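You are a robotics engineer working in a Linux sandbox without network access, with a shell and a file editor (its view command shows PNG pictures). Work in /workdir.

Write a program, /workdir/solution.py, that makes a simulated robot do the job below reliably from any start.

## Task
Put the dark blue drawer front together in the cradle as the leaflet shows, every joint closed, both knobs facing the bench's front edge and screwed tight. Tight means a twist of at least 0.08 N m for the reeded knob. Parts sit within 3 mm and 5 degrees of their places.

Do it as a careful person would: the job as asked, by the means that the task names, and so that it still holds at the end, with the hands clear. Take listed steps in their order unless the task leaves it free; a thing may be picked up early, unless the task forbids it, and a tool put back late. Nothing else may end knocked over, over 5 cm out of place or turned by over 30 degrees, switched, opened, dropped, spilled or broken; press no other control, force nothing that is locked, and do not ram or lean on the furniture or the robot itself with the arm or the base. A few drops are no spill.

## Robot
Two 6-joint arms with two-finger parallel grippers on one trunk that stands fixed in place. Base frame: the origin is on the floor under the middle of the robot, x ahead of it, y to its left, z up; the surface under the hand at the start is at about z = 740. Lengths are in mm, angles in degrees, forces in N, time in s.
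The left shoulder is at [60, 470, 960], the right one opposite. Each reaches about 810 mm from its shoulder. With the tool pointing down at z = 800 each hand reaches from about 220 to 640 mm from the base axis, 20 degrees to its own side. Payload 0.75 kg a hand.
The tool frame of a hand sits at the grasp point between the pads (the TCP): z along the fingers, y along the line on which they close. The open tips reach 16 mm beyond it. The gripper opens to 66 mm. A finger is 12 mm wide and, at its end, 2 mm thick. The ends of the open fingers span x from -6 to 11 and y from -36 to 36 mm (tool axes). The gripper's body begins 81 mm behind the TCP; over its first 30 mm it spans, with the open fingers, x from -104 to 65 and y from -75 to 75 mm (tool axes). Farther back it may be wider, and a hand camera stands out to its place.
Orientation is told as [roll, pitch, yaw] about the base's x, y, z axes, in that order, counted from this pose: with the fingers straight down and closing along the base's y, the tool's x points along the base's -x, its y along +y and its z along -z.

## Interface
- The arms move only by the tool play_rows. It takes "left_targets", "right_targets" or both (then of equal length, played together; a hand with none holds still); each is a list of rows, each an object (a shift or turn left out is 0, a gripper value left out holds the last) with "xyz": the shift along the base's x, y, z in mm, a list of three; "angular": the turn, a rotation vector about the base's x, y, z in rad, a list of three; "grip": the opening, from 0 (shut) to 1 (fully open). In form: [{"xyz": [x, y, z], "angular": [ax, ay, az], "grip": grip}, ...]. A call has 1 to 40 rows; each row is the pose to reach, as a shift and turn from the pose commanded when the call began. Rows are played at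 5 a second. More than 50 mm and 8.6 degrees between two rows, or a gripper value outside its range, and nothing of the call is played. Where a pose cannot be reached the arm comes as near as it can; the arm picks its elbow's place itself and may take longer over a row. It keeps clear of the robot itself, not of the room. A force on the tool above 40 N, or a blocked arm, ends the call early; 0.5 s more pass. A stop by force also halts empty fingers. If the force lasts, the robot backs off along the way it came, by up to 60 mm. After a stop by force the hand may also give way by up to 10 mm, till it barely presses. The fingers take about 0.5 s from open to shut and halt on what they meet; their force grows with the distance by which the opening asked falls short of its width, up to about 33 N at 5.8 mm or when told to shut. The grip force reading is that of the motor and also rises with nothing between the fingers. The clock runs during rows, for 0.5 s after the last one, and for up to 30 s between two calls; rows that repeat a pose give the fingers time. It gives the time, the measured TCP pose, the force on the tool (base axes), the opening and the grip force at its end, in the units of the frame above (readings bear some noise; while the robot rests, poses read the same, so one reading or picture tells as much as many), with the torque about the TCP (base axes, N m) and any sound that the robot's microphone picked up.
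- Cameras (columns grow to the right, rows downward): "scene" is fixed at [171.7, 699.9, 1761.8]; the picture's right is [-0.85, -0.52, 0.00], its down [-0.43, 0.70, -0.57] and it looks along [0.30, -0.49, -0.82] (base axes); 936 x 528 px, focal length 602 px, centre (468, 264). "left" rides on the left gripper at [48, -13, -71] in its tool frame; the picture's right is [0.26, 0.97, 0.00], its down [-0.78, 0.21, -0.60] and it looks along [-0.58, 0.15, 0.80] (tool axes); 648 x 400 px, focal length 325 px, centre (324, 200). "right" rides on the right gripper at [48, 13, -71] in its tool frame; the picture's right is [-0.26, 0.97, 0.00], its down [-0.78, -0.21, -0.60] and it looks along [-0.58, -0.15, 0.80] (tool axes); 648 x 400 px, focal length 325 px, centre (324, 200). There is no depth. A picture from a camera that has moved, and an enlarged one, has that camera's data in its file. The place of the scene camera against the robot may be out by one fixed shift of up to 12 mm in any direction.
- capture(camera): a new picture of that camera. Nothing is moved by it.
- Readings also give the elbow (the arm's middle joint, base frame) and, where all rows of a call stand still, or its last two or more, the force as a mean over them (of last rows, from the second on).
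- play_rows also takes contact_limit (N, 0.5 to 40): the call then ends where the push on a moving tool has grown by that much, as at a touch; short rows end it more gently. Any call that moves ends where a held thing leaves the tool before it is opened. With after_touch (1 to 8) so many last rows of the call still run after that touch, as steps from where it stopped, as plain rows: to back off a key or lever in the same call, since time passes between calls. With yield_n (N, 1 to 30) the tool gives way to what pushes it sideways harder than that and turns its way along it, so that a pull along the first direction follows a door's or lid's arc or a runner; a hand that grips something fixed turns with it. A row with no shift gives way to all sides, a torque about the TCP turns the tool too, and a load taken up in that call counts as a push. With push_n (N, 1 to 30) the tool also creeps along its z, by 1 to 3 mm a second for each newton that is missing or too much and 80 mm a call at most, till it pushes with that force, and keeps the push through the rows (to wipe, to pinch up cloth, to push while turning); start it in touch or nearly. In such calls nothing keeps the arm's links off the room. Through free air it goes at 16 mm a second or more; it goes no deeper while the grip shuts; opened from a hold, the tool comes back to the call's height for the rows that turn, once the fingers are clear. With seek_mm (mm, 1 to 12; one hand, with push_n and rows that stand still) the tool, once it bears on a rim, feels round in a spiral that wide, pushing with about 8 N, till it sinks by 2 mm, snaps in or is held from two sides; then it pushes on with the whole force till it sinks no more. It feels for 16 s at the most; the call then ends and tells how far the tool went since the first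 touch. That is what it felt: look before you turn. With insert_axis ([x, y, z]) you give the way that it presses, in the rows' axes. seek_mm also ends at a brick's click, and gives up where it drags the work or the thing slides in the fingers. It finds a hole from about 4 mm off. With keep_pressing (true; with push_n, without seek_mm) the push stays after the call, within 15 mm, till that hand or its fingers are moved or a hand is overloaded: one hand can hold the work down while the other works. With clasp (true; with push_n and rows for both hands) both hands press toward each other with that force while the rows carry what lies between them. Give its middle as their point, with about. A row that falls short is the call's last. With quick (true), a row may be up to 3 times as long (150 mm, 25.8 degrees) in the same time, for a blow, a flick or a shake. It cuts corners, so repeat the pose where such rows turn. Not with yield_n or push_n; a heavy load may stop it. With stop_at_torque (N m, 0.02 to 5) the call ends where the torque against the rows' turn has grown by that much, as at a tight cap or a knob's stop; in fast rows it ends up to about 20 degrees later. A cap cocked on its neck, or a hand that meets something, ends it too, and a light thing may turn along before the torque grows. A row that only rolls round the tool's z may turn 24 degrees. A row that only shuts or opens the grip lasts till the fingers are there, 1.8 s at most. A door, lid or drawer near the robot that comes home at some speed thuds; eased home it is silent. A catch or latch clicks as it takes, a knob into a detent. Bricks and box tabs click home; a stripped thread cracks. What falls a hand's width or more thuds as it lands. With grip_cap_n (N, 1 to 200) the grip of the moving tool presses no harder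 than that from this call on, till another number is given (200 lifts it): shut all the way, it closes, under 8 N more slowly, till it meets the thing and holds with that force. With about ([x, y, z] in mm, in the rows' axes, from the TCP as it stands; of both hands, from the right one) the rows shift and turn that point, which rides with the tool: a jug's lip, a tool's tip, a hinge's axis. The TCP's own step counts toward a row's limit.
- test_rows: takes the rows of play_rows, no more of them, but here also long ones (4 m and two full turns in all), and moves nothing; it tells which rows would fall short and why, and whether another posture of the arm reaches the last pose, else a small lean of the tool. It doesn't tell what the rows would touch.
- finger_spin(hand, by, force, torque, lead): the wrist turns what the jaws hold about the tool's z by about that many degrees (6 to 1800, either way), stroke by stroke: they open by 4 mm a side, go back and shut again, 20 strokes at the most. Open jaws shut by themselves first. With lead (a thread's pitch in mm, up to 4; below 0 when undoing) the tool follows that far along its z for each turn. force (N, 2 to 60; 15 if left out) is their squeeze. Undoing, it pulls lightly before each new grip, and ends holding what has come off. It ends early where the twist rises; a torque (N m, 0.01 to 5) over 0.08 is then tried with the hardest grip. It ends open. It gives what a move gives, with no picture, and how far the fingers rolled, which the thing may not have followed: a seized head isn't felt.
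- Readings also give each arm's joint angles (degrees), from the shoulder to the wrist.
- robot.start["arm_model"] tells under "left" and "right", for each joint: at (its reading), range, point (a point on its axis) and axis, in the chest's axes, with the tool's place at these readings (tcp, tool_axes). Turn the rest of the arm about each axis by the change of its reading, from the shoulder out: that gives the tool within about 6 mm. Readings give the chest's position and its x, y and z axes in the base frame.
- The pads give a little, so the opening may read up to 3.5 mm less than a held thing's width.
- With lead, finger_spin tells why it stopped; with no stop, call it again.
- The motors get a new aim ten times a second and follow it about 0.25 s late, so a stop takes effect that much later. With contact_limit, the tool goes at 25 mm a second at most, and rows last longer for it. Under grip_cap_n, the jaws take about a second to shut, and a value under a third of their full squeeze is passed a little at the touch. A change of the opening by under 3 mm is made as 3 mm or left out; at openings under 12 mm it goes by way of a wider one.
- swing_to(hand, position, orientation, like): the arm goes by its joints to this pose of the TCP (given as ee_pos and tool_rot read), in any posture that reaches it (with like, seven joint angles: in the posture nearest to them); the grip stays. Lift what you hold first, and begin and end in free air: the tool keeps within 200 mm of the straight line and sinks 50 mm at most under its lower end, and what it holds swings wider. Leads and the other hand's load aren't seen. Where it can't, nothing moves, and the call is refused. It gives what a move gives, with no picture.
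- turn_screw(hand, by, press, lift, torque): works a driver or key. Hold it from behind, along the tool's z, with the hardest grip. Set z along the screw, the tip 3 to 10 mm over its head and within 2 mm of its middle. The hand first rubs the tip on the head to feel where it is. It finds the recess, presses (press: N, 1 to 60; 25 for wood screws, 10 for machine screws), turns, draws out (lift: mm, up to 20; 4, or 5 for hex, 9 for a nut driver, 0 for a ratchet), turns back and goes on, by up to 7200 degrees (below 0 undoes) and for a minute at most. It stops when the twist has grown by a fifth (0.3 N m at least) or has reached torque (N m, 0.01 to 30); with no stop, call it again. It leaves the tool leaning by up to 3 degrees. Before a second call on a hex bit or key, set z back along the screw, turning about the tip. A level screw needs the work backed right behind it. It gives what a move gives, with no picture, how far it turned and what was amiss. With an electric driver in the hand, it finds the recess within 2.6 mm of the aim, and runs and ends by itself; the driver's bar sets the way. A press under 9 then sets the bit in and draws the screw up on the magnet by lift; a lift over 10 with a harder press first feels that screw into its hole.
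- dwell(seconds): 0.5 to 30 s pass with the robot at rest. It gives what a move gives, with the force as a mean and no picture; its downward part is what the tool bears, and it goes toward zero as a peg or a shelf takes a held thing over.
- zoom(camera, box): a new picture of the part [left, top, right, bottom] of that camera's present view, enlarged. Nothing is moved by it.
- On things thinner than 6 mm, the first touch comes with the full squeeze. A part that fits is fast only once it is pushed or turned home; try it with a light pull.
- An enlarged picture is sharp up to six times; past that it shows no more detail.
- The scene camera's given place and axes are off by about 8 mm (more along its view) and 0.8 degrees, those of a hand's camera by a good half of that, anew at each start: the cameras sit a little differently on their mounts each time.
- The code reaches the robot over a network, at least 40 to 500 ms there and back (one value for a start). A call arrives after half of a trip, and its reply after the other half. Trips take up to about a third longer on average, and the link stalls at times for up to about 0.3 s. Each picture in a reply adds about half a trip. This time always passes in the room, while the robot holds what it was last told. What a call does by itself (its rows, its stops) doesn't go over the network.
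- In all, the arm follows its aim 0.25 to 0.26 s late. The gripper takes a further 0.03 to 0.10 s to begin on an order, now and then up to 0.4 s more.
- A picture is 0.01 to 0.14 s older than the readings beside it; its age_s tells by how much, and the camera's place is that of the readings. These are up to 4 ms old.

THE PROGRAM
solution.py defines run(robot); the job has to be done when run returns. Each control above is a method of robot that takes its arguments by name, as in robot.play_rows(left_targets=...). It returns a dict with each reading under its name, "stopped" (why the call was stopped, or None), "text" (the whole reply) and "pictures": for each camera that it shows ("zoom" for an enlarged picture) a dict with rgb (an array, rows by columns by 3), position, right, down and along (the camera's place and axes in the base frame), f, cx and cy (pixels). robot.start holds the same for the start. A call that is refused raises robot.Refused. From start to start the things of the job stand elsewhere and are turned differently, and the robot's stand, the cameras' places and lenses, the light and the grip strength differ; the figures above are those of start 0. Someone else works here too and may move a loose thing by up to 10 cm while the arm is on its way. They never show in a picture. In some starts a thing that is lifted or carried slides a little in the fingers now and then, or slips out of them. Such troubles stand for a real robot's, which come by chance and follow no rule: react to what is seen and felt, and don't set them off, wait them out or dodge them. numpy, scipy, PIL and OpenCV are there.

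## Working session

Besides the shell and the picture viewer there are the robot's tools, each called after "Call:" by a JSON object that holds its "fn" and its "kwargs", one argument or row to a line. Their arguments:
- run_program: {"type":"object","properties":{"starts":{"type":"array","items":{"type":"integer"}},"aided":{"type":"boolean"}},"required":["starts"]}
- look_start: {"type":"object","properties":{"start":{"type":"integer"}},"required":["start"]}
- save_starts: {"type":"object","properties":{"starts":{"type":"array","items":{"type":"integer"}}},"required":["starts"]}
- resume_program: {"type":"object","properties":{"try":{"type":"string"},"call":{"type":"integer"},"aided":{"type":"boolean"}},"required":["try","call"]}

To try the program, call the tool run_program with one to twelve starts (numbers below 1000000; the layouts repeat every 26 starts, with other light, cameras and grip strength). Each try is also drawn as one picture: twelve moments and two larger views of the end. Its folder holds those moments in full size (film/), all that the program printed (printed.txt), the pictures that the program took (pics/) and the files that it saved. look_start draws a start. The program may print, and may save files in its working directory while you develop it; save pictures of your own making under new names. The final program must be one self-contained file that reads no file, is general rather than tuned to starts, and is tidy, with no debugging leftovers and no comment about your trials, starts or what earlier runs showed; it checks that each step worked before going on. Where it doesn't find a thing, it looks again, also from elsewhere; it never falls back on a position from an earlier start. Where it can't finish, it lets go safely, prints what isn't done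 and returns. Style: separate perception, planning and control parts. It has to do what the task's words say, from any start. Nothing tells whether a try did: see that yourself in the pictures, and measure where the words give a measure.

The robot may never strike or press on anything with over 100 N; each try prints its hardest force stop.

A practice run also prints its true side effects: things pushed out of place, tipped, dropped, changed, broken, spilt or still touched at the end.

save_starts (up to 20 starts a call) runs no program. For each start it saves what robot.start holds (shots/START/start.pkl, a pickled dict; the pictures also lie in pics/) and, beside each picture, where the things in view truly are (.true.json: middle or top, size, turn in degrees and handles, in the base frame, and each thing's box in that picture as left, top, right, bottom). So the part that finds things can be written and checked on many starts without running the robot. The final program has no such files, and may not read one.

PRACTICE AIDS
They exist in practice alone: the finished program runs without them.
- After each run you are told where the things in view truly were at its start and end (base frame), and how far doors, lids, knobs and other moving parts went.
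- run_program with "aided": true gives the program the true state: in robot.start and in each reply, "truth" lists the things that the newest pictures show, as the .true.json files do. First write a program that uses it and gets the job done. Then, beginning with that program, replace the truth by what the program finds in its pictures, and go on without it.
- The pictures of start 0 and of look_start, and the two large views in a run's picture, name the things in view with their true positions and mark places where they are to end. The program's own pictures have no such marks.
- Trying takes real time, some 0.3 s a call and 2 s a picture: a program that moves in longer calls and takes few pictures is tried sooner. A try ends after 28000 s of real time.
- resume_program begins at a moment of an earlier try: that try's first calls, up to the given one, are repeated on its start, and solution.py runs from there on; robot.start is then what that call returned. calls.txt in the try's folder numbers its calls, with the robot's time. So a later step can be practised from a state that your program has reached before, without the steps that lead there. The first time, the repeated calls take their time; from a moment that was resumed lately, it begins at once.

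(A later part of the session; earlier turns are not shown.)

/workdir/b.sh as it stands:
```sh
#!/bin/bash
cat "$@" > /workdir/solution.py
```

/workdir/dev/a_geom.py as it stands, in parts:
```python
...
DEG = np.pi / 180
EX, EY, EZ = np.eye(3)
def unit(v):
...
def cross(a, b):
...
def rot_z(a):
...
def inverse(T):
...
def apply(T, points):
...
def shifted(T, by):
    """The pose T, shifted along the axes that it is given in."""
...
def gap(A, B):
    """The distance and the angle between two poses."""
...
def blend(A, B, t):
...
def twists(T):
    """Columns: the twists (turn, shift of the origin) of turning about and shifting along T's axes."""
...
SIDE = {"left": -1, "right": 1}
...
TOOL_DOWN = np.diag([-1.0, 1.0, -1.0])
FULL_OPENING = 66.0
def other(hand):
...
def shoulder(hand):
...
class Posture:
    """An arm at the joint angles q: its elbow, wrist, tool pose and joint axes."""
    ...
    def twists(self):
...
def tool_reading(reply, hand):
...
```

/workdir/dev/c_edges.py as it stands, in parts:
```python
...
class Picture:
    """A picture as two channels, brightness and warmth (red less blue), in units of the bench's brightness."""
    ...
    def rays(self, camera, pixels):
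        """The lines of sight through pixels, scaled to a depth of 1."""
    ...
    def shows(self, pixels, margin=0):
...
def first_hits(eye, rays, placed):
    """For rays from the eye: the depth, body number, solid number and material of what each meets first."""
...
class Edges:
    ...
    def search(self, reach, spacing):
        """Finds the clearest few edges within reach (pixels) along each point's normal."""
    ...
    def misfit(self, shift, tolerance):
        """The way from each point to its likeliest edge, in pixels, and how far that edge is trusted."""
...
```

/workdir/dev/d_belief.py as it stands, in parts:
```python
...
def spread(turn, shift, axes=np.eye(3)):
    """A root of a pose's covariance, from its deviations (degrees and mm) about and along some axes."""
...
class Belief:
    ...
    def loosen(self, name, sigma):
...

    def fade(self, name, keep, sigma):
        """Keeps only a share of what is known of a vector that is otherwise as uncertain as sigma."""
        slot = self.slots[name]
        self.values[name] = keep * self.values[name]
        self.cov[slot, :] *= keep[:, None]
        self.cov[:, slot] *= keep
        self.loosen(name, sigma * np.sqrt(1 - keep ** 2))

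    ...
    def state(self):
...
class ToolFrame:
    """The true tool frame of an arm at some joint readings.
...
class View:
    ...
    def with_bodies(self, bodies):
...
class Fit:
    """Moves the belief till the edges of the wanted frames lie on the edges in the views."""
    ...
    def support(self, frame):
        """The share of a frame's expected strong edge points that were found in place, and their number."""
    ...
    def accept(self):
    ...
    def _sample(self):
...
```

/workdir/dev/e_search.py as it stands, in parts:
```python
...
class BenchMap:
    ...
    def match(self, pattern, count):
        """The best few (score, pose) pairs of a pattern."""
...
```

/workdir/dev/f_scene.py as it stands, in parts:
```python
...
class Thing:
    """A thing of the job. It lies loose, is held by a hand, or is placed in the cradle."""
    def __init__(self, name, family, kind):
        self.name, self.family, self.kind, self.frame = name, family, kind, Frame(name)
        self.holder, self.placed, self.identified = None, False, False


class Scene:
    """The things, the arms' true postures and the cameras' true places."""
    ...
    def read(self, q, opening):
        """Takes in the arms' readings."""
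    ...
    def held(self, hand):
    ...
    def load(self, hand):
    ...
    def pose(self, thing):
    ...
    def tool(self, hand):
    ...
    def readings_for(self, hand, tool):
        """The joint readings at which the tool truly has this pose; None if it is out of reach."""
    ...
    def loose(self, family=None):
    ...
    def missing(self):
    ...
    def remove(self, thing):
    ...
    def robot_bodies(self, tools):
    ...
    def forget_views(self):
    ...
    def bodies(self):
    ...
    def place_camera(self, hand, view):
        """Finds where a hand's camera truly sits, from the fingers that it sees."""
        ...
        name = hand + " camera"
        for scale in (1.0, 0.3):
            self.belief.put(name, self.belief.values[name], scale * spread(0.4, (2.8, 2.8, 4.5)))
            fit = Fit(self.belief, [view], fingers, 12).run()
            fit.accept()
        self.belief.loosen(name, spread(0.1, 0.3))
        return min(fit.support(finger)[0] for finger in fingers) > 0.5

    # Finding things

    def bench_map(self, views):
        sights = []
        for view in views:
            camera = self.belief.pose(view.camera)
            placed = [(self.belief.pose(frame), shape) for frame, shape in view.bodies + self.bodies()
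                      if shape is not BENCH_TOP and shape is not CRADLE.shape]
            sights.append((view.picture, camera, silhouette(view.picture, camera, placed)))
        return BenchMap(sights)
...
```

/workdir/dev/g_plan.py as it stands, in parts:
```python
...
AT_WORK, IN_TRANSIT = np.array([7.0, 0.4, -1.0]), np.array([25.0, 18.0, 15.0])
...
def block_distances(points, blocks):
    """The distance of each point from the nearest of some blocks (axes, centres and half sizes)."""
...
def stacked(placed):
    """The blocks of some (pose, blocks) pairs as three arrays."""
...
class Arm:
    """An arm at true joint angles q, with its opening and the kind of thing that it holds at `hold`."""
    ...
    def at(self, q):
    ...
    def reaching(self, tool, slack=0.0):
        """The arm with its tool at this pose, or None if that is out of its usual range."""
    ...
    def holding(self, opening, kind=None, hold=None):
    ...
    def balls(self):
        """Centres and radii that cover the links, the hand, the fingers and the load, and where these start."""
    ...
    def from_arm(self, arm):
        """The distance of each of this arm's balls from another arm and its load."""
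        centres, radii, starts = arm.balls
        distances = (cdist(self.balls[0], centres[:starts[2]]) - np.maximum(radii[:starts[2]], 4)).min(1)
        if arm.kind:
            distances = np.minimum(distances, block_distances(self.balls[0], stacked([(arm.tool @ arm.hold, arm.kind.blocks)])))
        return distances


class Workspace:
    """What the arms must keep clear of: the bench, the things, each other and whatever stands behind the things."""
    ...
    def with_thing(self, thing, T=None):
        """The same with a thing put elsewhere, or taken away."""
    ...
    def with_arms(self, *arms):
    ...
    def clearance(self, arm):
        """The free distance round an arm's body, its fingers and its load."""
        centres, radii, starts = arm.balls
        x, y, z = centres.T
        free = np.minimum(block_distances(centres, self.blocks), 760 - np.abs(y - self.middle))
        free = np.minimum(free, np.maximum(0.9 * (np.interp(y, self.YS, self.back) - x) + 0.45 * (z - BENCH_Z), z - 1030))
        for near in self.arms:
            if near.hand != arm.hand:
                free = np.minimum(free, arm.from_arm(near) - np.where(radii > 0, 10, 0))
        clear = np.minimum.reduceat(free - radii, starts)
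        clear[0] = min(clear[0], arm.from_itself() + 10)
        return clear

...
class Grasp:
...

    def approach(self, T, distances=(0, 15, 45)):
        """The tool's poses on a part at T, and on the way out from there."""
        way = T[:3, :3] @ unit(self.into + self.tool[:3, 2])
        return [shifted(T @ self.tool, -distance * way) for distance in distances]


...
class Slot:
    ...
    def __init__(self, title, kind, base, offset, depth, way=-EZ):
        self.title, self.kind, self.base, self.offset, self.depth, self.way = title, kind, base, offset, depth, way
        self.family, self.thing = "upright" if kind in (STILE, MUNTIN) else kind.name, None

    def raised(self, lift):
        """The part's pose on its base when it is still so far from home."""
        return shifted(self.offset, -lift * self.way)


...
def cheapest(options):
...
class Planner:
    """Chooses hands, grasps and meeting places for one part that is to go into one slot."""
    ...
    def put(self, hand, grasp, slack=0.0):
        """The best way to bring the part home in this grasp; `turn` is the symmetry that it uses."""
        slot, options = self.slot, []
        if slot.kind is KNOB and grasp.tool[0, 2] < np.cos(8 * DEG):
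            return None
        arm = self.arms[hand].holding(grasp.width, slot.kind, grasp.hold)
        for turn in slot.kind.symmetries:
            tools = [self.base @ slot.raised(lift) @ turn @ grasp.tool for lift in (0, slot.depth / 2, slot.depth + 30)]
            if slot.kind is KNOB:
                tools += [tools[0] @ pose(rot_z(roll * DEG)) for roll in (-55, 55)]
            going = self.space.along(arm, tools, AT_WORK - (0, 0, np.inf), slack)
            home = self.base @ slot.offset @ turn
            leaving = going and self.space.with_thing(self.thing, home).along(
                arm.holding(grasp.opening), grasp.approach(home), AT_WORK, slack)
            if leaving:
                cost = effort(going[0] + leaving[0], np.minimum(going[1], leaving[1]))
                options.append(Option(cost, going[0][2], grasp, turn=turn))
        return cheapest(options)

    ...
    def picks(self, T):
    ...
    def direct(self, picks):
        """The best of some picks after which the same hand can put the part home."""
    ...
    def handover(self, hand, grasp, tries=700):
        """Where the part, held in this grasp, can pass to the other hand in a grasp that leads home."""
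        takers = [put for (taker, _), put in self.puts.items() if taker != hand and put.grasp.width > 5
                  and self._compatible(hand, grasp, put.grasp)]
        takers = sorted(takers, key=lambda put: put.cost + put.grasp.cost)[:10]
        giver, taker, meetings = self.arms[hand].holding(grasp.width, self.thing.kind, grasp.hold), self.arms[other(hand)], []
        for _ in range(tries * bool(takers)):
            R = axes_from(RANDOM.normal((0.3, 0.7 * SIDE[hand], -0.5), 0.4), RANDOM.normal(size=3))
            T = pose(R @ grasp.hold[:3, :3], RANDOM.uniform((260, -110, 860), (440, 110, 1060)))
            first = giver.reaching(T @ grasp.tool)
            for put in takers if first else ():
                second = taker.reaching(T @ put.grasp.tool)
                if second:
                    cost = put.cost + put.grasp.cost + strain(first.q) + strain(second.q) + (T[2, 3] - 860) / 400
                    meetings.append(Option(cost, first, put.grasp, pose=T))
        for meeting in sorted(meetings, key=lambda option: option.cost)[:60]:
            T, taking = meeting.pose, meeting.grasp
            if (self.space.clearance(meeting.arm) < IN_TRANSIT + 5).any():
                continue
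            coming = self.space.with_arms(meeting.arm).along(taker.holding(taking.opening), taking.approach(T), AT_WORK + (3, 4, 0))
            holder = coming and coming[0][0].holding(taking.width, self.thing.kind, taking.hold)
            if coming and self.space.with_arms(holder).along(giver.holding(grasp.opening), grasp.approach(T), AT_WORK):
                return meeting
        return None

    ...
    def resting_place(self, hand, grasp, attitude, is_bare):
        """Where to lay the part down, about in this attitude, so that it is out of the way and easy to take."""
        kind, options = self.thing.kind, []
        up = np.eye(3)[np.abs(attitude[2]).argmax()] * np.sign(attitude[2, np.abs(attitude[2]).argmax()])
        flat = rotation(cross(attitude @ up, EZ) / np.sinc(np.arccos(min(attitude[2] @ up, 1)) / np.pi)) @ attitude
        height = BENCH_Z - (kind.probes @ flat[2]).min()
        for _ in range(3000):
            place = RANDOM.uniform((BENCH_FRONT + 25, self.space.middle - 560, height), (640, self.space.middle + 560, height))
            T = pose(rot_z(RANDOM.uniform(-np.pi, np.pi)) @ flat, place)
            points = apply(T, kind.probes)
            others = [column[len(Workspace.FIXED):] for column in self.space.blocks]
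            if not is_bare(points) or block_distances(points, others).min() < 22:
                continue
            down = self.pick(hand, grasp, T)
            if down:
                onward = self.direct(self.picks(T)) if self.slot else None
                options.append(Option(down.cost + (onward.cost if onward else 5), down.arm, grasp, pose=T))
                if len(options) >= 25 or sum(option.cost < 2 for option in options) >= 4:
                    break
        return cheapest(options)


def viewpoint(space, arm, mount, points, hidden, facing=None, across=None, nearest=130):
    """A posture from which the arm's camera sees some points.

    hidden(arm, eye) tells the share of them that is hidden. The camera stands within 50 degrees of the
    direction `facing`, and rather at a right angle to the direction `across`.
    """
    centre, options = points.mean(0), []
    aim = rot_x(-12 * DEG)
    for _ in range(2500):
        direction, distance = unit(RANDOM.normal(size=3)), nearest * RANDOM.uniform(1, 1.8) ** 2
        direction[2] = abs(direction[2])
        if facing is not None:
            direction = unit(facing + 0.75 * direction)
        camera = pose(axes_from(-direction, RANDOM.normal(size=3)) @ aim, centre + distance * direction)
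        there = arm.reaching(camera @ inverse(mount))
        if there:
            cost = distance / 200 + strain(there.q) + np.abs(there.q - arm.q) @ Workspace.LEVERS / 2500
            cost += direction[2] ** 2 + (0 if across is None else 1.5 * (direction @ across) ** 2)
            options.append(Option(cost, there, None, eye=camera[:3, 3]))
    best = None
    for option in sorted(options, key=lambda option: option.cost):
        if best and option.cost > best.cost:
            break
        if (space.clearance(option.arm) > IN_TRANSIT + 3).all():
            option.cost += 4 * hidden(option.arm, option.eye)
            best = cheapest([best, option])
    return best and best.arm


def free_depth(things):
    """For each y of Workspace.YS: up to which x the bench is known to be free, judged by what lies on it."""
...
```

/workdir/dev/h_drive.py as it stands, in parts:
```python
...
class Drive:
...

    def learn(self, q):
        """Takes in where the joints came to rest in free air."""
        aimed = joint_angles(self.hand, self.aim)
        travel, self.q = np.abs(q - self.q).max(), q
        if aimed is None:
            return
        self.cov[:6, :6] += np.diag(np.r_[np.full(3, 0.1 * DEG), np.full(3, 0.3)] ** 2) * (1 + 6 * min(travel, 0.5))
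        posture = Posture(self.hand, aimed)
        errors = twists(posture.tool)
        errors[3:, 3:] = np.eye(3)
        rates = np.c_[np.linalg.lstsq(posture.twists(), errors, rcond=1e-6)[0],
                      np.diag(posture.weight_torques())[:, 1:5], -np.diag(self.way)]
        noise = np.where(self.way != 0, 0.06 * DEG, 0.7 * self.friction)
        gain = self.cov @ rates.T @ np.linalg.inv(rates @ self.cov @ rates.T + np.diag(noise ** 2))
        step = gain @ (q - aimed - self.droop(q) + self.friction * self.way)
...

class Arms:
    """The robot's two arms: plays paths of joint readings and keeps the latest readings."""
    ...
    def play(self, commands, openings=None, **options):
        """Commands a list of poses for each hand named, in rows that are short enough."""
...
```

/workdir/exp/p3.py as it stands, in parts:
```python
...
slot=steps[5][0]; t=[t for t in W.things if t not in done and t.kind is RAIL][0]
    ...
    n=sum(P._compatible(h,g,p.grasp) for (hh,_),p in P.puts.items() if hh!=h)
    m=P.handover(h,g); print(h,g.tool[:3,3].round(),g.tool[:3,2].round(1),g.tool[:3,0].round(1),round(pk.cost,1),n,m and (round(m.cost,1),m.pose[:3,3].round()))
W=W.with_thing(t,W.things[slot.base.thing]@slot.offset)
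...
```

```bash
cd /workdir && python3 - <<'E'
s=open('dev/g_plan.py').read()
s=s.replace('''        distances = (cdist(self.balls[0], centres[:starts[2]]) - np.maximum(radii[:starts[2]], 4)).min(1)
''','''        distances = (cdist(self.balls[0], centres[:starts[2]]) - np.maximum(radii[:starts[2]], 4)).min(1)
        distances[:self.balls[2][1]] -= 6
''').replace("free = np.minimum(free, arm.from_arm(near) - np.where(radii > 0, 10, 0))","free = np.minimum(free, arm.from_arm(near))")
s=s.replace('''    def approach(self, T, distances=(0, 15, 45)):
        """The tool's poses on a part at T, and on the way out from there."""
        way = T[:3, :3] @ unit(self.into + self.tool[:3, 2])
        return [shifted(T @ self.tool, -distance * way) for distance in distances]
''','''    def approach(self, T):
        """The tool's poses on a part at T, and on the way out from there; a level way out soon bends up."""
        way = -T[:3, :3] @ unit(self.into + self.tool[:3, 2])
        level = abs(way[2]) < 0.15 and self.width < 45
        return [shifted(T @ self.tool, by) for by in (0, 20 * way, 22 * way + 45 * EZ if level else 48 * way)]
''')
s=s.replace('''            tools = [self.base @ slot.raised(lift) @ turn @ grasp.tool for lift in (0, slot.depth / 2, slot.depth + 30)]
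''','''            tools = [self.base @ T @ turn @ grasp.tool
                     for T in (slot.offset, slot.raised(slot.depth / 2), slot.staging, slot.raised(slot.depth + 12))]
''')
s=s.replace('''"upright" if kind in (STILE, MUNTIN) else kind.name, None
''','''"upright" if kind in (STILE, MUNTIN) else kind.name, None
        self.staging = base and shifted(self.raised(depth + 12), (25 + 25 * way[0]) * EZ)
''')
s=s.replace('''        giver, taker, meetings =''','''        self.stat=np.zeros(6,int); self.stat[0]=len(takers)
        giver, taker, meetings =''')
s=s.replace('''            T, taking = meeting.pose, meeting.grasp
''','''            T, taking = meeting.pose, meeting.grasp
            self.stat[1]=len(meetings); self.stat[2]+=1
''').replace('''            coming = self.space.with_arms(meeting''','''            self.stat[3]+=1
            coming = self.space.with_arms(meeting''').replace('''            holder = coming and''','''            self.stat[4]+=bool(coming)
            holder = coming and''')
open('dev/g_plan.py','w').write(s)
E
sed -i 's/m.pose\[:3,3\].round()))/m.pose[:3,3].round()),P.stat)/; /^W=W.with_thing(t,W.things/,$d' exp/p3.py; python3 exp/p3.py | tail -14
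```

```text
left [8. 7. 0.] [-0.9 -0.3  0. ] [ 0.3 -0.9  0. ] 0.2 2 (np.float64(1.5), array([291.,  80., 918.])) [  2 314  11   2   1   0]
left [10.  0.  0.] [-0.9 -0.3  0. ] [-0.3  0.9  0. ] 0.2 1 (np.float64(1.7), array([331.,  58., 861.])) [  1 145   1   1   1   0]
right [10. -0.  0.] [-0.9  0.3  0. ] [-0.3 -0.9  0. ] 0.3 1 (np.float64(1.9), array([287.,   9., 925.])) [  1 140  11   3   1   0]
right [ 8. -7.  0.] [-0.9  0.3  0. ] [0.3 0.9 0. ] 0.3 2 (np.float64(1.6), array([273.,   2., 921.])) [  2 312   6   1   1   0]
left [8. 4. 0.] [-1.  0.  0.] [ 0. -1.  0.] 0.3 0 None [0 0 0 0 0 0]
left [ 8. -4.  0.] [-1.  0.  0.] [0. 1. 0.] 0.3 0 None [0 0 0 0 0 0]
right [8. 4. 0.] [-1.  0.  0.] [ 0. -1.  0.] 0.4 0 None [0 0 0 0 0 0]
right [ 8. -4.  0.] [-1.  0.  0.] [0. 1. 0.] 0.6 0 None [0 0 0 0 0 0]
left [ 8. 32.  0.] [-1.  0.  0.] [ 0. -1.  0.] 0.7 2 (np.float64(1.6), array([355., -35., 927.])) [  2 297  16   1   1   0]
left [ 8. 24.  0.] [-1.  0.  0.] [0. 1. 0.] 0.7 2 (np.float64(1.5), array([320., -83., 890.])) [  2 261   9   1   1   0]
right [  8. -24.  -0.] [-1.  0.  0.] [ 0. -1.  0.] 0.7 2 (np.float64(1.6), array([310.,  67., 876.])) [  2 235   1   1   1   0]
left [  8. -21.  -0.] [-0.9 -0.3  0. ] [ 0.3 -0.9  0. ] 0.8 0 None [0 0 0 0 0 0]
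left [10. 28.  0.] [-0.9 -0.3  0. ] [-0.3  0.9  0. ] 0.8 3 (np.float64(1.3), array([279.,  28., 875.])) [  3 405   1   1   1   0]
left [ 8. 35.  0.] [-0.9 -0.3  0. ] [ 0.3 -0.9  0. ] 0.8 4 (np.float64(1.2), array([278., -50., 931.])) [  4 596   9   1   1   0]
```

```bash
cd /workdir && python3 - <<'E'
import re
s=open('dev/g_plan.py').read()
s=re.sub(r" *self\.stat.*\n","",s)
s=s.replace('''                onward = self.direct(self.picks(T)) if self.slot else None
''','''                onward = self.direct(self.picks(T)) if self.slot else cheapest(self.picks(T))
''')
s=s.replace('''        self.staging = base and''','''        self.staging = base and''')
s=s.replace('''    def raised(self, lift):''','''    def nominal(self, cradle):
        """The part's pose in the finished front, for a cradle at this pose."""
        return self.base.nominal(cradle) @ self.offset if self.base else cradle

    def leading_points(self):
        """The points of the part that enter first."""
        ahead = self.kind.probes @ (self.way @ self.offset[:3, :3])
        return self.kind.probes[ahead > ahead.max() - 1]

    def raised(self, lift):''')
s=s.replace('''def viewpoint(''','''def built(space, slots, cradle):
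    """The workspace as it will be when some more slots are filled."""
    for slot in slots:
        if not slot.thing:
            space = space.with_thing(Thing(slot.title, slot.family, slot.kind), slot.nominal(cradle))
    return space


def shut_in(space, thing, slots, cradle):
    """Whether a loose part lies where some slots are, or would be hard to take once they are filled."""
    T = space.things[thing]
    places = stacked([(shifted(slot.nominal(cradle), lift * EZ), slot.kind.blocks) for slot in slots for lift in (0, 30)])
    if block_distances(apply(T, thing.kind.probes), places).min() < 8:
        return True
    later = cheapest(Planner(built(space, slots, cradle), thing).picks(T))
    if later and later.cost < 1.5:
        return False
    now = cheapest(Planner(space, thing).picks(T))
    return bool(now) and (not later or later.cost > now.cost + 0.5)


def viewpoint(''')
open('dev/g_plan.py','w').write(s)

s=open('dev/f_scene.py').read()
s=s.replace("self.holder, self.placed, self.identified = None, False, False","self.holder, self.grasp, self.placed, self.grooves = None, None, False, {}")
s=s.replace('''    # Finding things
''','''    def track(self, views, watched):
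        """Takes in some views; returns those of the watched things that they don't show where they should be."""
        rest = [thing for thing in self.things if thing not in watched]
        fit = self.fit(views, rest)
        found, expected = sum(fit.counts.values(), np.zeros(2))
        if found >= 0.5 * expected:
            fit.accept()
            for thing in self.loose():
                if thing in rest and fit.support(thing.frame)[0] < 0.25 and 20 < fit.support(thing.frame)[1] < found:
                    self.remove(thing)
        return [thing for thing in watched if not self._follow(views, thing)]

    def _follow(self, views, thing):
        """Finds a thing again that may have slid a little, or else by more."""
        before = self.belief.state()
        for turn, shift in ((0.4, 0.4), (5, 5)):
            if thing.holder:
                sigma = spread((0.3 * turn, turn, 0.3 * turn), (shift, 0.2 * shift, shift),
                               self.belief.values[thing.name][:3, :3].T)
            else:
                sigma = spread((0.4 * turn, 0.4 * turn, turn), shift, self.pose(thing)[:3, :3].T)
            self.belief.loosen(thing.name, sigma)
            fit = self.fit(views, [thing])
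            share, count = fit.support(thing.frame)
            if share > 0.7 and count > 8:
                fit.accept()
                return True
        self.belief.restore(before)
        return False

    # Telling parts apart

    @staticmethod
    def narrow_face(thing, side):
        """A narrow long face of a rail or upright: its normal and a grid of points across and along it."""
        normal, along = (side * EZ, 130 * EY) if thing.family == "rail" else (side * EY, 40 * EZ)
        return normal, 22.5 * normal + np.arange(-8, 9)[:, None, None] * EX + np.linspace(-1, 1, 15)[:, None] * along

    def read_grooves(self, view, thing):
        """Notes for each narrow face that the view shows well whether it has the dark stripe of a groove."""
        T, camera = self.pose(thing), self.belief.pose(view.camera)
        placed = [(self.belief.pose(frame), shape) for frame, shape in self.bodies() + view.bodies]
        for side in (-1, 1):
            normal, points = self.narrow_face(thing, side)
            pixels, depth = view.picture.pixels(camera, apply(T, points))
            lips = pixels[[0, -1]].reshape(-1, 2)
            met = first_hits(camera[:3, 3], view.picture.rays(camera, lips), placed)[0]
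            shown = ((np.abs(met - depth[[0, -1]].ravel()) < 2) & view.picture.shows(lips, 2)).reshape(2, -1).all(0)
            sight = apply(inverse(T), camera[:3, 3]) - points[8]
            shown &= (np.abs(sight[:, 0]) < 1.6 * sight @ normal) & (np.linalg.norm(pixels[0] - pixels[-1], axis=1) > 11)
            if shown.sum() >= 4:
                profile = view.picture.read(pixels[:, shown])[..., 0].mean(1)
                dip = min(profile[k] / min(profile[:k].max(), profile[k + 1:].max()) for k in range(4, 13))
                thing.grooves.setdefault(side, []).append(dip)

    def grooved(self, thing, side):
        """Whether a narrow face has a groove; None if that isn't known."""
        dip = np.median(thing.grooves.get(side, [0.8]))
        return None if 0.75 < dip < 0.87 else bool(dip < 0.8)

    def identify(self):
        """Settles each rail's and upright's kind and which way round it lies; returns the faces still to be seen."""
        unseen = []
        for thing in self.loose("rail") + self.loose("upright"):
            faces = {side: self.grooved(thing, side) for side in (-1, 1)}
            kinds = [t.kind for t in self.things if t.family == "upright" and t is not thing and t.identified]
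            one_groove = thing.family == "rail" or MUNTIN in kinds or False in faces.values()
            if thing.identified:
                continue
            if thing.family == "upright" and (all(faces.values()) or kinds.count(STILE) == 2):
                thing.kind, thing.identified = MUNTIN, True
            elif one_groove and faces[-1] != faces[1]:
                thing.kind, thing.identified = RAIL if thing.family == "rail" else STILE, True
                if faces[-1] or faces[1] is False:
                    self.belief.turn(thing.name, HALF_TURN_X)
            else:
                unseen += [(thing, side) for side in (-1, 1) if faces[side] is None or faces[-1] is faces[1] is False]
                continue
            return self.identify()
        return unseen

    # Finding things
''')
s=s.replace("self.holder, self.grasp, self.placed, self.grooves = None, None, False, {}","""self.holder, self.grasp, self.placed = None, None, False
        self.grooves, self.identified = {}, family not in ("rail", "upright")""")
open('dev/f_scene.py','w').write(s)
s=open('dev/d_belief.py').read()
s=s.replace('''    def fade(self''','''    def turn(self, name, by):
        """Gives a pose other axes of its own."""
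        slot, change = self.slots[name], twists(inverse(by))
        self.values[name] = self.values[name] @ by
        self.cov[slot, :] = change @ self.cov[slot, :]
        self.cov[:, slot] = self.cov[:, slot] @ change.T

    def fade(self''')
open('dev/d_belief.py','w').write(s)
s=open('dev/h_drive.py').read()
s=s.replace('''    def learn(self, q):''','''    def lead(self, q, force, point):
        """How far beyond q the joints must be sent to press with a force (N) at a point."""
        return Posture(self.hand, q).twists().T @ np.r_[cross(point, force), force] / 1000 / self.STIFFNESS

    def learn(self, q):''')
open('dev/h_drive.py','w').write(s)
E
cat > dev/i_hands.py <<'E'


# ======================================================================================
# Control: moving and looking
# ======================================================================================


class Setback(Exception):
    """Something didn't go as planned."""


def joint_path(start, waypoints, stride):
    """Joint angles for rows that pass some waypoints, with about `stride` mm between them."""
    path = []
    for end in waypoints:
        count = int(np.linalg.norm((end - start) * Workspace.LEVERS) / stride) + 1
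        path += [start + (end - start) * k / count for k in range(1, count + 1)] + [end]
        start = end
    return path


class Hands:
    """Moves the arms through the scene and keeps the scene up to date."""

    def __init__(self, robot):
        self.robot, self.arms, self.scene = robot, Arms(robot), Scene(robot.start)
        self.lenses = {camera: Picture(raw) for camera, raw in robot.start["pictures"].items()}
        self.back, self.middle = None, np.mean([tool_reading(robot.start, hand)[1, 3] for hand in SIDE])
        self.sync()

    def sync(self):
        self.scene.read(self.arms.q, self.arms.opening)
        for hand, drive in self.arms.drives.items():
            drive.load = self.scene.load(hand)

    def arm(self, hand):
        """The arm as it truly stands."""
        scene, thing = self.scene, self.scene.held(hand)
        tool, values = scene.tools[hand], scene.belief.values
        cargo = (thing.kind, values[thing.name]) if thing else ()
        return Arm(hand, tool.q + tool.slack(values, tool.torques), values[hand][10:], scene.opening[hand], *cargo)

    def space(self):
        things = {thing: self.scene.pose(thing) for thing in self.scene.things if not thing.holder}
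        back = np.full(len(Workspace.YS), 520.0) if self.back is None else self.back
        return Workspace(things, [self.arm(hand) for hand in SIDE], back, self.middle)

    # Moves

    def follow(self, paths, opening=None, **options):
        """Plays paths of joint readings; a stop is a setback."""
        stopped = self.arms.follow(paths, dict.fromkeys(paths, opening), **options)
        self.sync()
        if stopped:
            raise Setback(f"the arm was stopped: {stopped}")

    def travel(self, goal, opening=None):
        """Takes an arm through free air to a posture, with the other one out of its way."""
        hand = goal.hand
        for clear_way in (False, True):
            arm, space = self.arm(hand), self.space()
            arm = arm.holding(max(arm.opening, opening or 0), arm.kind, arm.hold)
            spare = np.minimum(space.with_arms().clearance(arm.at(goal.q)), IN_TRANSIT)
            route = space.route(arm, goal.q) if clear_way or (space.clearance(arm.at(goal.q)) >= spare).all() else None
            if route:
                slack = arm.q - self.arms.q[hand]
                return self.follow({hand: [q - slack for q in joint_path(arm.q, route, 38 if arm.kind else 50)]}, opening)
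            if clear_way or self.scene.held(other(hand)):
                break
            self.park(other(hand))
        raise Setback(f"there is no way for the {hand} arm")

    def park(self, hand):
        arm = self.arm(hand)
        goal = arm.reaching(pose(TOOL_DOWN, (300, shoulder(hand)[1], 1030)))
        route = self.space().route(arm, goal.q)
        if not route:
            raise Setback(f"the {hand} arm can't get clear")
        self.follow({hand: [q - arm.q + self.arms.q[hand] for q in joint_path(arm.q, route, 50)]})

    def line(self, hand, tools, stride):
        """Joint readings along straight lines through some tool poses."""
        path, start = [], self.scene.tool(hand)
        for end in tools:
            distance, angle = gap(start, end)
            count = int(max(distance, 200 * angle) / stride) + 1
            path += [self.scene.readings_for(hand, blend(start, end, k / count)) for k in range(1, count + 1)]
            start = end
        if any(q is None for q in path):
            raise Setback(f"the {hand} arm can't reach")
        return path

    def glide(self, hand, *tools, stride=12, **options):
        self.follow({hand: self.line(hand, tools, stride)}, **options)

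    def settle(self, hand, tool, points, tolerance):
        """Brings the tool to a pose, till some points (in tool axes) are as near as the tolerance to their places."""
        for attempt in range(6):
            miss = np.linalg.norm(apply(self.scene.tool(hand), points) - apply(tool, points), axis=1).max()
            if miss < tolerance * (1 + 0.15 * attempt):
                return
            self.glide(hand, tool)

    def press(self, hand, tool, force, stride=6):
        """Goes toward a pose in touch with something, and presses there with a force."""
        path = self.line(hand, [tool], stride)
        lead = self.arms.drives[hand].lead(path[-1], force, tool[:3, 3])
        self.follow({hand: path + [path[-1] + lead]}, free=False)

    def ease(self, hand):
        """Takes the push off the arm where it stands."""
        self.arms.drives[hand].q = self.arms.q[hand]
        self.follow({hand: [self.arms.q[hand]]}, free=False)

    def grip(self, hand, opening):
        self.arms.play({hand: [self.arms.drives[hand].aim] * 2}, {hand: opening})
        self.sync()

    # Looks

    def view(self, camera, focus=None, lasting=False):
        """A new view; it is enlarged to the points in focus if they are small in it."""
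        if focus is not None:
            lens = self.lenses[camera]
            pixels, depth = lens.pixels(self.scene.belief.pose(self.scene.camera(camera)), focus)
            size = lens.size * max((np.ptp(pixels, axis=0) + 90 * lens.f / abs(depth.mean())) / lens.size).clip(0.2, 1)
            corner = np.clip((pixels.min(0) + pixels.max(0) - size) / 2, 0, lens.size - size)
            if size[0] < 0.75 * lens.size[0]:
                raw = self.robot.zoom(camera=camera, box=np.r_[corner, corner + size].astype(int).tolist())
                return self.scene.view(camera, raw["pictures"]["zoom"], True, lasting)
        return self.scene.view(camera, self.robot.capture(camera=camera)["pictures"][camera], False, lasting)

    def hidden_share(self, arm, eye, points):
        """The share of some points that a camera on this arm, in another posture, wouldn't see."""
        scene = self.scene
        tools = {**scene.tools, arm.hand: ToolFrame(arm.hand, arm.hand + " play",
                                                    arm.q - self.arm(arm.hand).q + self.arms.q[arm.hand], 0)}
        placed = [(scene.belief.pose(frame), shape) for frame, shape in scene.bodies() + scene.robot_bodies(tools)]
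        depth = first_hits(eye, points - eye, placed)[0]
        camera = arm.tool @ scene.belief.values[arm.hand + " camera"]
        lens = self.lenses[arm.hand]
        pixels, ahead = lens.pixels(camera, points)
        return np.mean((depth < 1 - 6 / np.linalg.norm(points - eye, axis=1)) | ~lens.shows(pixels, 10) | (ahead < 0))

    def viewpoint(self, hand, points, avoid=(), **wishes):
        space = self.space()
        return viewpoint(space.with_arms(*space.arms, *avoid), self.arm(hand), self.scene.belief.values[hand + " camera"],
                         points, lambda arm, eye: self.hidden_share(arm, eye, points), **wishes)

    def survey(self):
        """Looks over the whole bench with all three cameras, till everything is found."""
        scene, views = self.scene, []
        for attempt, stops in enumerate((((330, 470), (330, 300), (330, 150)), ((280, 220), (400, 400)),
                                         ((420, 170), (260, 520)))):
            for x, y in stops:
                tools = {hand: pose(rot_z(0.3 * attempt * s) @ TOOL_DOWN, (x, self.middle - s * y, 1030))
                         for hand, s in SIDE.items()}
                goals = {hand: goal for hand, tool in tools.items() if (goal := self.arm(hand).reaching(tool))}
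                if scene.things:
                    for goal in goals.values():
                        self.travel(goal, None if scene.held(goal.hand) else FULL_OPENING)
                else:
                    self.follow({hand: joint_path(self.arms.q[hand], [goal.q], 50) for hand, goal in goals.items()})
                views += [self.view(camera, lasting=True) for camera in ["scene"] * (y > 350) + list(SIDE)]
            tied = scene.survey(views)
            if not scene.missing():
                break
        for view, thing in itertools.product(tied, scene.loose("rail") + scene.loose("upright")):
            if not thing.identified:
                scene.read_grooves(view, thing)
        scene.forget_views()
        if scene.missing():
            raise Setback("not found: " + ", ".join(scene.missing()))
        self.middle, depth = scene.pose(scene.cradle)[1, 3], free_depth(self.space().things)
        self.back = depth if self.back is None else np.maximum(self.back, depth)

    def identify(self):
        """Looks at the narrow faces of rails and uprights till it is known which is which and where the grooves are."""
        scene, tried = self.scene, []
        while unseen := scene.identify():
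            def order(face):
                return tried.count(face), (scene.pose(face[0])[:3, :3] @ scene.narrow_face(*face)[0]) @ (1, 0, -2)

            thing, side = face = min(unseen, key=order)
            if tried.count(face) > 1:
                raise Setback(f"the groove of a {thing.family} can't be made out")
            tried.append(face)
            T, (normal, points) = scene.pose(thing), scene.narrow_face(thing, side)
            points = apply(T, points[::16, 3:12:2].reshape(-1, 3))
            hands = sorted((hand for hand in SIDE if not scene.held(hand)), key=lambda hand: SIDE[hand] * T[1, 3])
            goal = next(filter(None, (self.viewpoint(hand, points, facing=unit(T[:3, :3] @ normal + 0.5 * EZ))
                                      for hand in hands)), None)
            if goal:
                self.travel(goal, FULL_OPENING)
                view = self.view(goal.hand)
                scene.track([view], [])
                for part in scene.loose("rail") + scene.loose("upright"):
                    if not part.identified:
                        scene.read_grooves(view, part)
E
cat > dev/y_debug.py <<'E'


# ---- development only ----
import glob, io, pickle, re, sys, time
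np.set_printoptions(precision=1, suppress=True, linewidth=220)
G = globals()
def _registry():
    R = {}
    for k, v in G.items():
        if isinstance(v, type) and v.__module__ == G["__name__"]: R["c:" + k] = v
        elif isinstance(v, Kind): R["k:" + k] = v; R["s:" + k] = v.shape
        elif isinstance(v, Shape): R["h:" + k] = v
    for k, v in FINGERS.items(): R[f"f:{k}"] = v
    R["robot"] = G.get("ROBOT_NOW", R)
    return R
def dumps(obj):
    ids = {id(v): k for k, v in _registry().items()}
    f = io.BytesIO(); p = pickle.Pickler(f); p.persistent_id = lambda o: ids.get(id(o)); p.dump(obj); return f.getvalue()
def loads(b):
    R = _registry(); u = pickle.Unpickler(io.BytesIO(b)); u.persistent_load = R.__getitem__; return u.load()
class Counting:
    def __init__(self, robot):
        self._r, self.start, self.Refused, self.n, self.last = robot, robot.start, robot.Refused, 0, robot.start
    def __getattr__(self, name):
        def call(**kw):
            self.n += 1; self.last = r = getattr(self._r, name)(**kw)
            if r.get("stopped") or name in ("finger_spin",) or "sound" in r["text"] or "hear" in r["text"]: say("  !", name, r.get("stopped"), "|", " ".join(l for l in r["text"].split("\n") if not re.match(r"(left|right|time|chest)", l))[:420])
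            return r
        return call
def say(*a):
    r = G.get("ROBOT_NOW")
    print("[%d %.0f]" % (r.n, r.last.get("time", -1)) if r else "", *a, flush=True)
def overlay(rgb, E, gam=0.7):
    im = np.ascontiguousarray((255 * (rgb / 255.) ** gam).astype(np.uint8))
    for e in E:
        t = e.misfit(np.zeros_like(e.pixels), np.full(len(e.pixels), 1.5))[1] if hasattr(e, "offsets") else np.ones(len(e.pixels))
        for u, n, tt, f in zip(e.pixels, e.normal, t, e.firm):
            c = ((0, 255, 0) if f else (0, 220, 255)) if tt > 0.2 else (255, 0, 0)
            tn = np.array([n[1], -n[0]]) * 2
            cv2.line(im, tuple((16 * (u - tn)).astype(int).tolist()), tuple((16 * (u + tn)).astype(int).tolist()), c, 1, cv2.LINE_AA, 4)
    return im
def wrap(cls, name):
    def deco(f):
        old = getattr(cls, name); setattr(cls, name, lambda *a, **k: f(old, *a, **k))
    return deco
@wrap(Scene, "view")
def _(old, self, camera, raw, *a, **k):
    v = old(self, camera, raw, *a, **k); v.picture.rgb = raw["rgb"]; v.picture.info = {k: x for k, x in raw.items() if k != "rgb"}
    v.picture.call = G["ROBOT_NOW"].n if "ROBOT_NOW" in G else 0
    return v
def draw(scene, views):
    ims = []
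    for v in views:
        f = Fit(scene.belief, [v.with_bodies(scene.bodies())], [t.frame for t in scene.things]); f._sample()
        for e in f.edges: e.search(4, 9)
        im = overlay(v.picture.rgb, f.edges); ims.append(cv2.resize(im, None, fx=400 / im.shape[0], fy=400 / im.shape[0], interpolation=cv2.INTER_AREA))
    return np.hstack(ims)
def stash(tag, scene, views, extra=None):
    keep = [(v.picture.rgb, v.picture.channels) for v in views]
    for v in views: v.picture.rgb = v.picture.channels = None
    open(f"{tag}.pkl", "wb").write(dumps((scene, views, extra)))
    for v, k in zip(views, keep): v.picture.rgb, v.picture.channels = k
def describe(scene):
    return " ".join("%s%s" % (t.kind.name[:2] + t.name.split()[1], scene.pose(t)[:3, 3].round().astype(int)) for t in scene.things)
@wrap(Scene, "track")
def _(old, self, views, watched):
    if "ROBOT_NOW" not in G: return old(self, views, watched)
    n = G["ROBOT_NOW"].n; stash(f"look{n:04d}", self, views, watched); before = {t: self.pose(t) for t in self.things}; held = {t: self.belief.values[t.name] for t in watched}
    r = old(self, views, watched)
    cv2.imwrite(f"look{n:04d}.jpg", draw(self, views)[..., ::-1])
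    gone = [t.name for t in before if t not in self.things]
    say("    look", " ".join("%s d%.1f/%.1f" % (t.name, gap(held[t], self.belief.values[t.name])[0], gap(held[t], self.belief.values[t.name])[1] / DEG) for t in watched), "LOST" * bool(r), "GONE %s" % gone if gone else "")
    return r
@wrap(Scene, "survey")
def _(old, self, views):
    if "ROBOT_NOW" not in G: return old(self, views)
    n = G["ROBOT_NOW"].n; stash(f"survey{n:04d}", self, views); t0 = time.process_time()
    r = old(self, views); say("survey tied", len(r), "of", len(views), describe(self), self.missing(), "%.0fs" % (time.process_time() - t0))
    return r
def checkpoint(job):
    r = G["ROBOT_NOW"]; open("state%04d_t%.2f.pkl" % (r.n, r.last["time"]), "wb").write(dumps(job))
def restore(robot):
    """The job as it was saved at the moment that this run resumes."""
    G["ROBOT_NOW"] = r = Counting(robot)
    if robot.start["time"] > 0:
        start = os.getcwd().split("start")[-1].split("_")[0]
        f = sorted(glob.glob("/workdir/runs/*start%s*/state*_t%.2f.pkl" % (start, robot.start["time"])))[-1]
        r.n = int(f.split("state")[-1][:4]); print("resumed", f)
        return r, loads(open(f, "rb").read())
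    return r, None
E
cat > exp/x2.py <<'E'
def run(robot):
    robot,job=restore(robot)
    H=Hands(robot)
    for h in SIDE: say(H.scene.place_camera(h,H.scene.view(h,robot.start['pictures'][h])))
    H.survey(); say({t.name:{k:np.round(v,2).tolist() for k,v in t.grooves.items()} for t in H.scene.things if t.grooves})
    H.identify(); say({t.name:{k:np.round(v,2).tolist() for k,v in t.grooves.items()} for t in H.scene.things if t.grooves})
    say(describe(H.scene)); say([(t.kind.name,H.scene.pose(t)[:3,2 if t.family=='rail' else 1].round()) for t in H.scene.things if t.grooves])
    checkpoint(H)
E
./b.sh dev/[a-y]_*.py exp/x2.py; cat runs/008_start0/calls.txt | head -5
```

```text
1 4.6 s play_rows
2 5.5 s play_rows
3 6.3 s play_rows
4 7.1 s play_rows
5 7.9 s play_rows
```

Call:
{"fn": "run_program", "kwargs": {
  "starts": [0,1,4,12]
}}

```text
start 0: the program crashed; ended at 65 s after 28 calls; force stops 0; side effects: none; picture: runs/009_start0/film.png
truly, at the start (base frame, mm): frame rail middle [394.0, 100.0, 762.0], turned -88.0 degrees; frame rail middle [310.0, 102.0, 750.0], turned -88.0 degrees; frame stile middle [320.0, 384.0, 750.0], turned 2.0 degrees; frame muntin middle [412.0, 423.0, 750.0], turned 5.0 degrees; frame stile middle [496.0, 386.0, 750.0], turned 1.0 degrees; infill panel middle [569.0, -10.0, 756.0], turned 87.0 degrees; infill panel middle [391.0, -352.0, 750.0], turned 55.0 degrees; reeded knob middle [556.0, 391.0, 754.0], turned 169.0 degrees; reeded knob middle [459.0, -138.0, 754.0], turned -161.0 degrees
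truly, at the end (base frame, mm): frame rail middle [394.0, 100.0, 762.0], turned -88.0 degrees; frame rail middle [310.0, 102.0, 750.0], turned -88.0 degrees; frame stile middle [320.0, 384.0, 750.0], turned 2.0 degrees; frame muntin middle [412.0, 423.0, 750.0], turned 5.0 degrees; frame stile middle [496.0, 386.0, 750.0], turned 1.0 degrees; infill panel middle [569.0, -10.0, 756.0], turned 87.0 degrees; infill panel middle [391.0, -352.0, 750.0], turned 55.0 degrees; reeded knob middle [556.0, 391.0, 754.0], turned 169.0 degrees; reeded knob middle [459.0, -138.0, 754.0], turned -161.0 degrees; leaflet middle [766.0, 443.0, 873.0], turned -106.0 degrees
[0 0] True
[0 0] True
[10 -1] survey tied 7 of 7 ra7[391 102 763] ra14[308 105 750] pa19[565  -7 749] cr30[470  92 740] pa35[ 389 -350  744] mu37[409 425 750] mu40[318 386 750] mu46[493 388 750] kn50[553 393 740] kn54[ 457 -136  740] [] 6s
[10 -1] {'rail 7': {1: [0.3499999940395355, 0.28999999165534973, 0.3400000035762787, 0.3199999928474426]}}
[12 -1]     look   
[14 -1]     look   
[16 -1]     look   
[18 -1]     look   
[20 -1]     look   
[22 -1]     look   
[24 -1]     look   
[26 -1]     look   
[28 -1]     look   
Traceback (most recent call last):
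  File "solution.py", line 2189, in run
    H.identify(); say({t.name:{k:np.round(v,2).tolist() for k,v in t.grooves.items()} for t in H.scene.things if t.grooves})
    ~~~~~~~~~~^^
  File "solution.py", line 2080, in identify
    raise Setback(f"the groove of a {thing.family} can't be made out")
<run_path>.Setback: the groove of a upright can't be made out

start 1: the program crashed; ended at 54 s after 26 calls; force stops 0; side effects: none; picture: runs/009_start1/film.png
truly, at the start (base frame, mm): frame rail middle [387.0, 77.0, 762.0], turned -87.0 degrees; frame rail middle [307.0, 30.0, 750.0], turned -91.0 degrees; frame stile middle [332.0, 392.0, 750.0], turned 1.0 degrees; frame muntin middle [438.0, 382.0, 750.0], turned 31.0 degrees; frame stile middle [566.0, 349.0, 750.0], turned 29.0 degrees; infill panel middle [494.0, 74.0, 762.0], turned -173.0 degrees; infill panel middle [588.0, -144.0, 758.0], turned 125.0 degrees; reeded knob middle [377.0, 525.0, 754.0], turned 35.0 degrees; reeded knob middle [424.0, -332.0, 754.0], turned 141.0 degrees
truly, at the end (base frame, mm): frame rail middle [387.0, 77.0, 762.0], turned -87.0 degrees; frame rail middle [307.0, 30.0, 750.0], turned -91.0 degrees; frame stile middle [332.0, 392.0, 750.0], turned 1.0 degrees; frame muntin middle [438.0, 382.0, 750.0], turned 31.0 degrees; frame stile middle [566.0, 349.0, 750.0], turned 29.0 degrees; infill panel middle [494.0, 74.0, 762.0], turned -173.0 degrees; infill panel middle [588.0, -144.0, 758.0], turned 125.0 degrees; reeded knob middle [377.0, 525.0, 754.0], turned 35.0 degrees; reeded knob middle [424.0, -332.0, 754.0], turned 141.0 degrees; leaflet middle [812.0, 435.0, 873.0], turned -100.0 degrees
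[0 0] True
[0 0] True
[10 -1] survey tied 7 of 7 ra7[310  30 751] ra10[390  77 763] mu17[571 350 749] mu24[335 393 751] mu31[442 382 750] cr35[476  90 740] kn38[380 526 740] pa42[ 590 -146  751] pa45[497  74 757] kn49[ 426 -334  740] [] 5s
[10 -1] {'rail 10': {1: [0.38999998569488525, 0.28999999165534973, 0.3700000047683716, 0.3100000023841858]}}
[12 -1]     look   
[14 -1]     look   
[16 -1]     look   
[18 -1]     look   
[20 -1]     look   
[22 -1]     look   
[24 -1]     look   
[26 -1]     look   
Traceback (most recent call last):
  File "solution.py", line 2189, in run
    H.identify(); say({t.name:{k:np.round(v,2).tolist() for k,v in t.grooves.items()} for t in H.scene.things if t.grooves})
    ~~~~~~~~~~^^
  File "solution.py", line 2080, in identify
    raise Setback(f"the groove of a {thing.family} can't be made out")
<run_path>.Setback: the groove of a upright can't be made out

start 4: the program crashed; ended at 56 s after 26 calls; force stops 0; side effects: none; picture: runs/009_start4/film.png
truly, at the start (base frame, mm): frame rail middle [557.0, -73.0, 762.0], turned 87.0 degrees; frame rail middle [356.0, -45.0, 750.0], turned -83.0 degrees; frame stile middle [339.0, 284.0, 750.0], turned 0.0 degrees; frame muntin middle [451.0, 267.0, 750.0], turned -1.0 degrees; frame stile middle [521.0, 235.0, 750.0], turned -5.0 degrees; infill panel middle [340.0, -318.0, 763.0], turned 91.0 degrees; infill panel middle [567.0, -399.0, 761.0], turned -108.0 degrees; reeded knob middle [316.0, 431.0, 754.0], turned 92.0 degrees; reeded knob middle [344.0, -445.0, 754.0], turned -93.0 degrees
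truly, at the end (base frame, mm): frame rail middle [557.0, -73.0, 762.0], turned 87.0 degrees; frame rail middle [356.0, -45.0, 750.0], turned -83.0 degrees; frame stile middle [339.0, 284.0, 750.0], turned 0.0 degrees; frame muntin middle [451.0, 267.0, 750.0], turned -1.0 degrees; frame stile middle [521.0, 235.0, 750.0], turned -5.0 degrees; infill panel middle [340.0, -318.0, 763.0], turned 91.0 degrees; infill panel middle [567.0, -399.0, 761.0], turned -108.0 degrees; reeded knob middle [316.0, 431.0, 754.0], turned 92.0 degrees; reeded knob middle [344.0, -445.0, 754.0], turned -93.0 degrees; leaflet middle [777.0, 218.0, 873.0], turned -108.0 degrees
[0 0] True
[0 0] True
[10 -1] survey tied 7 of 7 ra7[355 -47 750] ra9[557 -75 761] mu18[340 283 751] cr26[472 -62 740] kn30[317 432 740] pa35[ 564 -403  755] pa40[ 338 -330  751] mu42[452 266 750] mu44[522 233 749] kn47[ 341 -448  741] [] 6s
[10 -1] {}
[12 -1]     look   
[14 -1]     look   
[16 -1]     look   
[18 -1]     look   
[20 -1]     look   
[22 -1]     look   
[24 -1]     look   
[26 -1]     look   
Traceback (most recent call last):
  File "solution.py", line 2189, in run
    H.identify(); say({t.name:{k:np.round(v,2).tolist() for k,v in t.grooves.items()} for t in H.scene.things if t.grooves})
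    ~~~~~~~~~~^^
  File "solution.py", line 2080, in identify
    raise Setback(f"the groove of a {thing.family} can't be made out")
<run_path>.Setback: the groove of a upright can't be made out

start 12: the program crashed; ended at 55 s after 28 calls; force stops 0; side effects: none; picture: runs/009_start12/film.png
truly, at the start (base frame, mm): frame rail middle [390.0, 29.0, 762.0], turned -91.0 degrees; frame rail middle [317.0, -26.0, 750.0], turned -93.0 degrees; frame stile middle [319.0, 309.0, 750.0], turned -8.0 degrees; frame muntin middle [483.0, 321.0, 750.0], turned -1.0 degrees; frame stile middle [551.0, 324.0, 750.0], turned 4.0 degrees; infill panel middle [530.0, -320.0, 764.0], turned -4.0 degrees; infill panel middle [522.0, -20.0, 760.0], turned -79.0 degrees; reeded knob middle [491.0, 447.0, 754.0], turned 180.0 degrees; reeded knob middle [576.0, -420.0, 754.0], turned -84.0 degrees
truly, at the end (base frame, mm): frame rail middle [390.0, 29.0, 762.0], turned -91.0 degrees; frame rail middle [317.0, -26.0, 750.0], turned -93.0 degrees; frame muntin middle [483.0, 321.0, 750.0], turned -1.0 degrees; frame stile middle [551.0, 324.0, 750.0], turned 4.0 degrees; infill panel middle [530.0, -320.0, 764.0], turned -4.0 degrees; infill panel middle [522.0, -20.0, 760.0], turned -79.0 degrees; reeded knob middle [491.0, 447.0, 754.0], turned 180.0 degrees; reeded knob middle [576.0, -420.0, 754.0], turned -84.0 degrees
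[0 0] True
[0 0] True
[10 -1] survey tied 7 of 7 ra7[323 -27 750] pa10[ 537 -322  757] kn15[ 583 -423  740] ra17[395  28 763] pa20[528 -21 753] mu27[488 321 750] mu30[556 324 750] mu37[324 309 751] kn44[495 447 740] ['cradle'] 8s
[19 -1] survey tied 12 of 12 ra7[322 -26 750] pa10[ 537 -320  757] kn15[ 583 -421  740] ra17[395  29 762] pa20[527 -20 753] mu27[487 322 750] mu30[555 325 750] mu37[323 309 751] kn44[494 448 740] ['cradle'] 3s
[28 -1] survey tied 17 of 17 ra7[322 -26 750] pa10[ 538 -320  757] kn15[ 584 -421  740] ra17[395  30 762] pa20[527 -19 754] mu27[487 322 750] mu30[555 326 750] mu37[322 310 751] kn44[494 449 740] ['cradle'] 4s
Traceback (most recent call last):
  File "solution.py", line 2188, in run
    H.survey(); say({t.name:{k:np.round(v,2).tolist() for k,v in t.grooves.items()} for t in H.scene.things if t.grooves})
    ~~~~~~~~^^
  File "solution.py", line 2067, in survey
    raise Setback("not found: " + ", ".join(scene.missing()))
<run_path>.Setback: not found: cradle
```

```bash
cd /workdir && python3 mont.py /tmp/a.png 3 0.9 runs/009_start0/look00{12,14,16,18,20,22}.jpg
```

```text
(no output)
```

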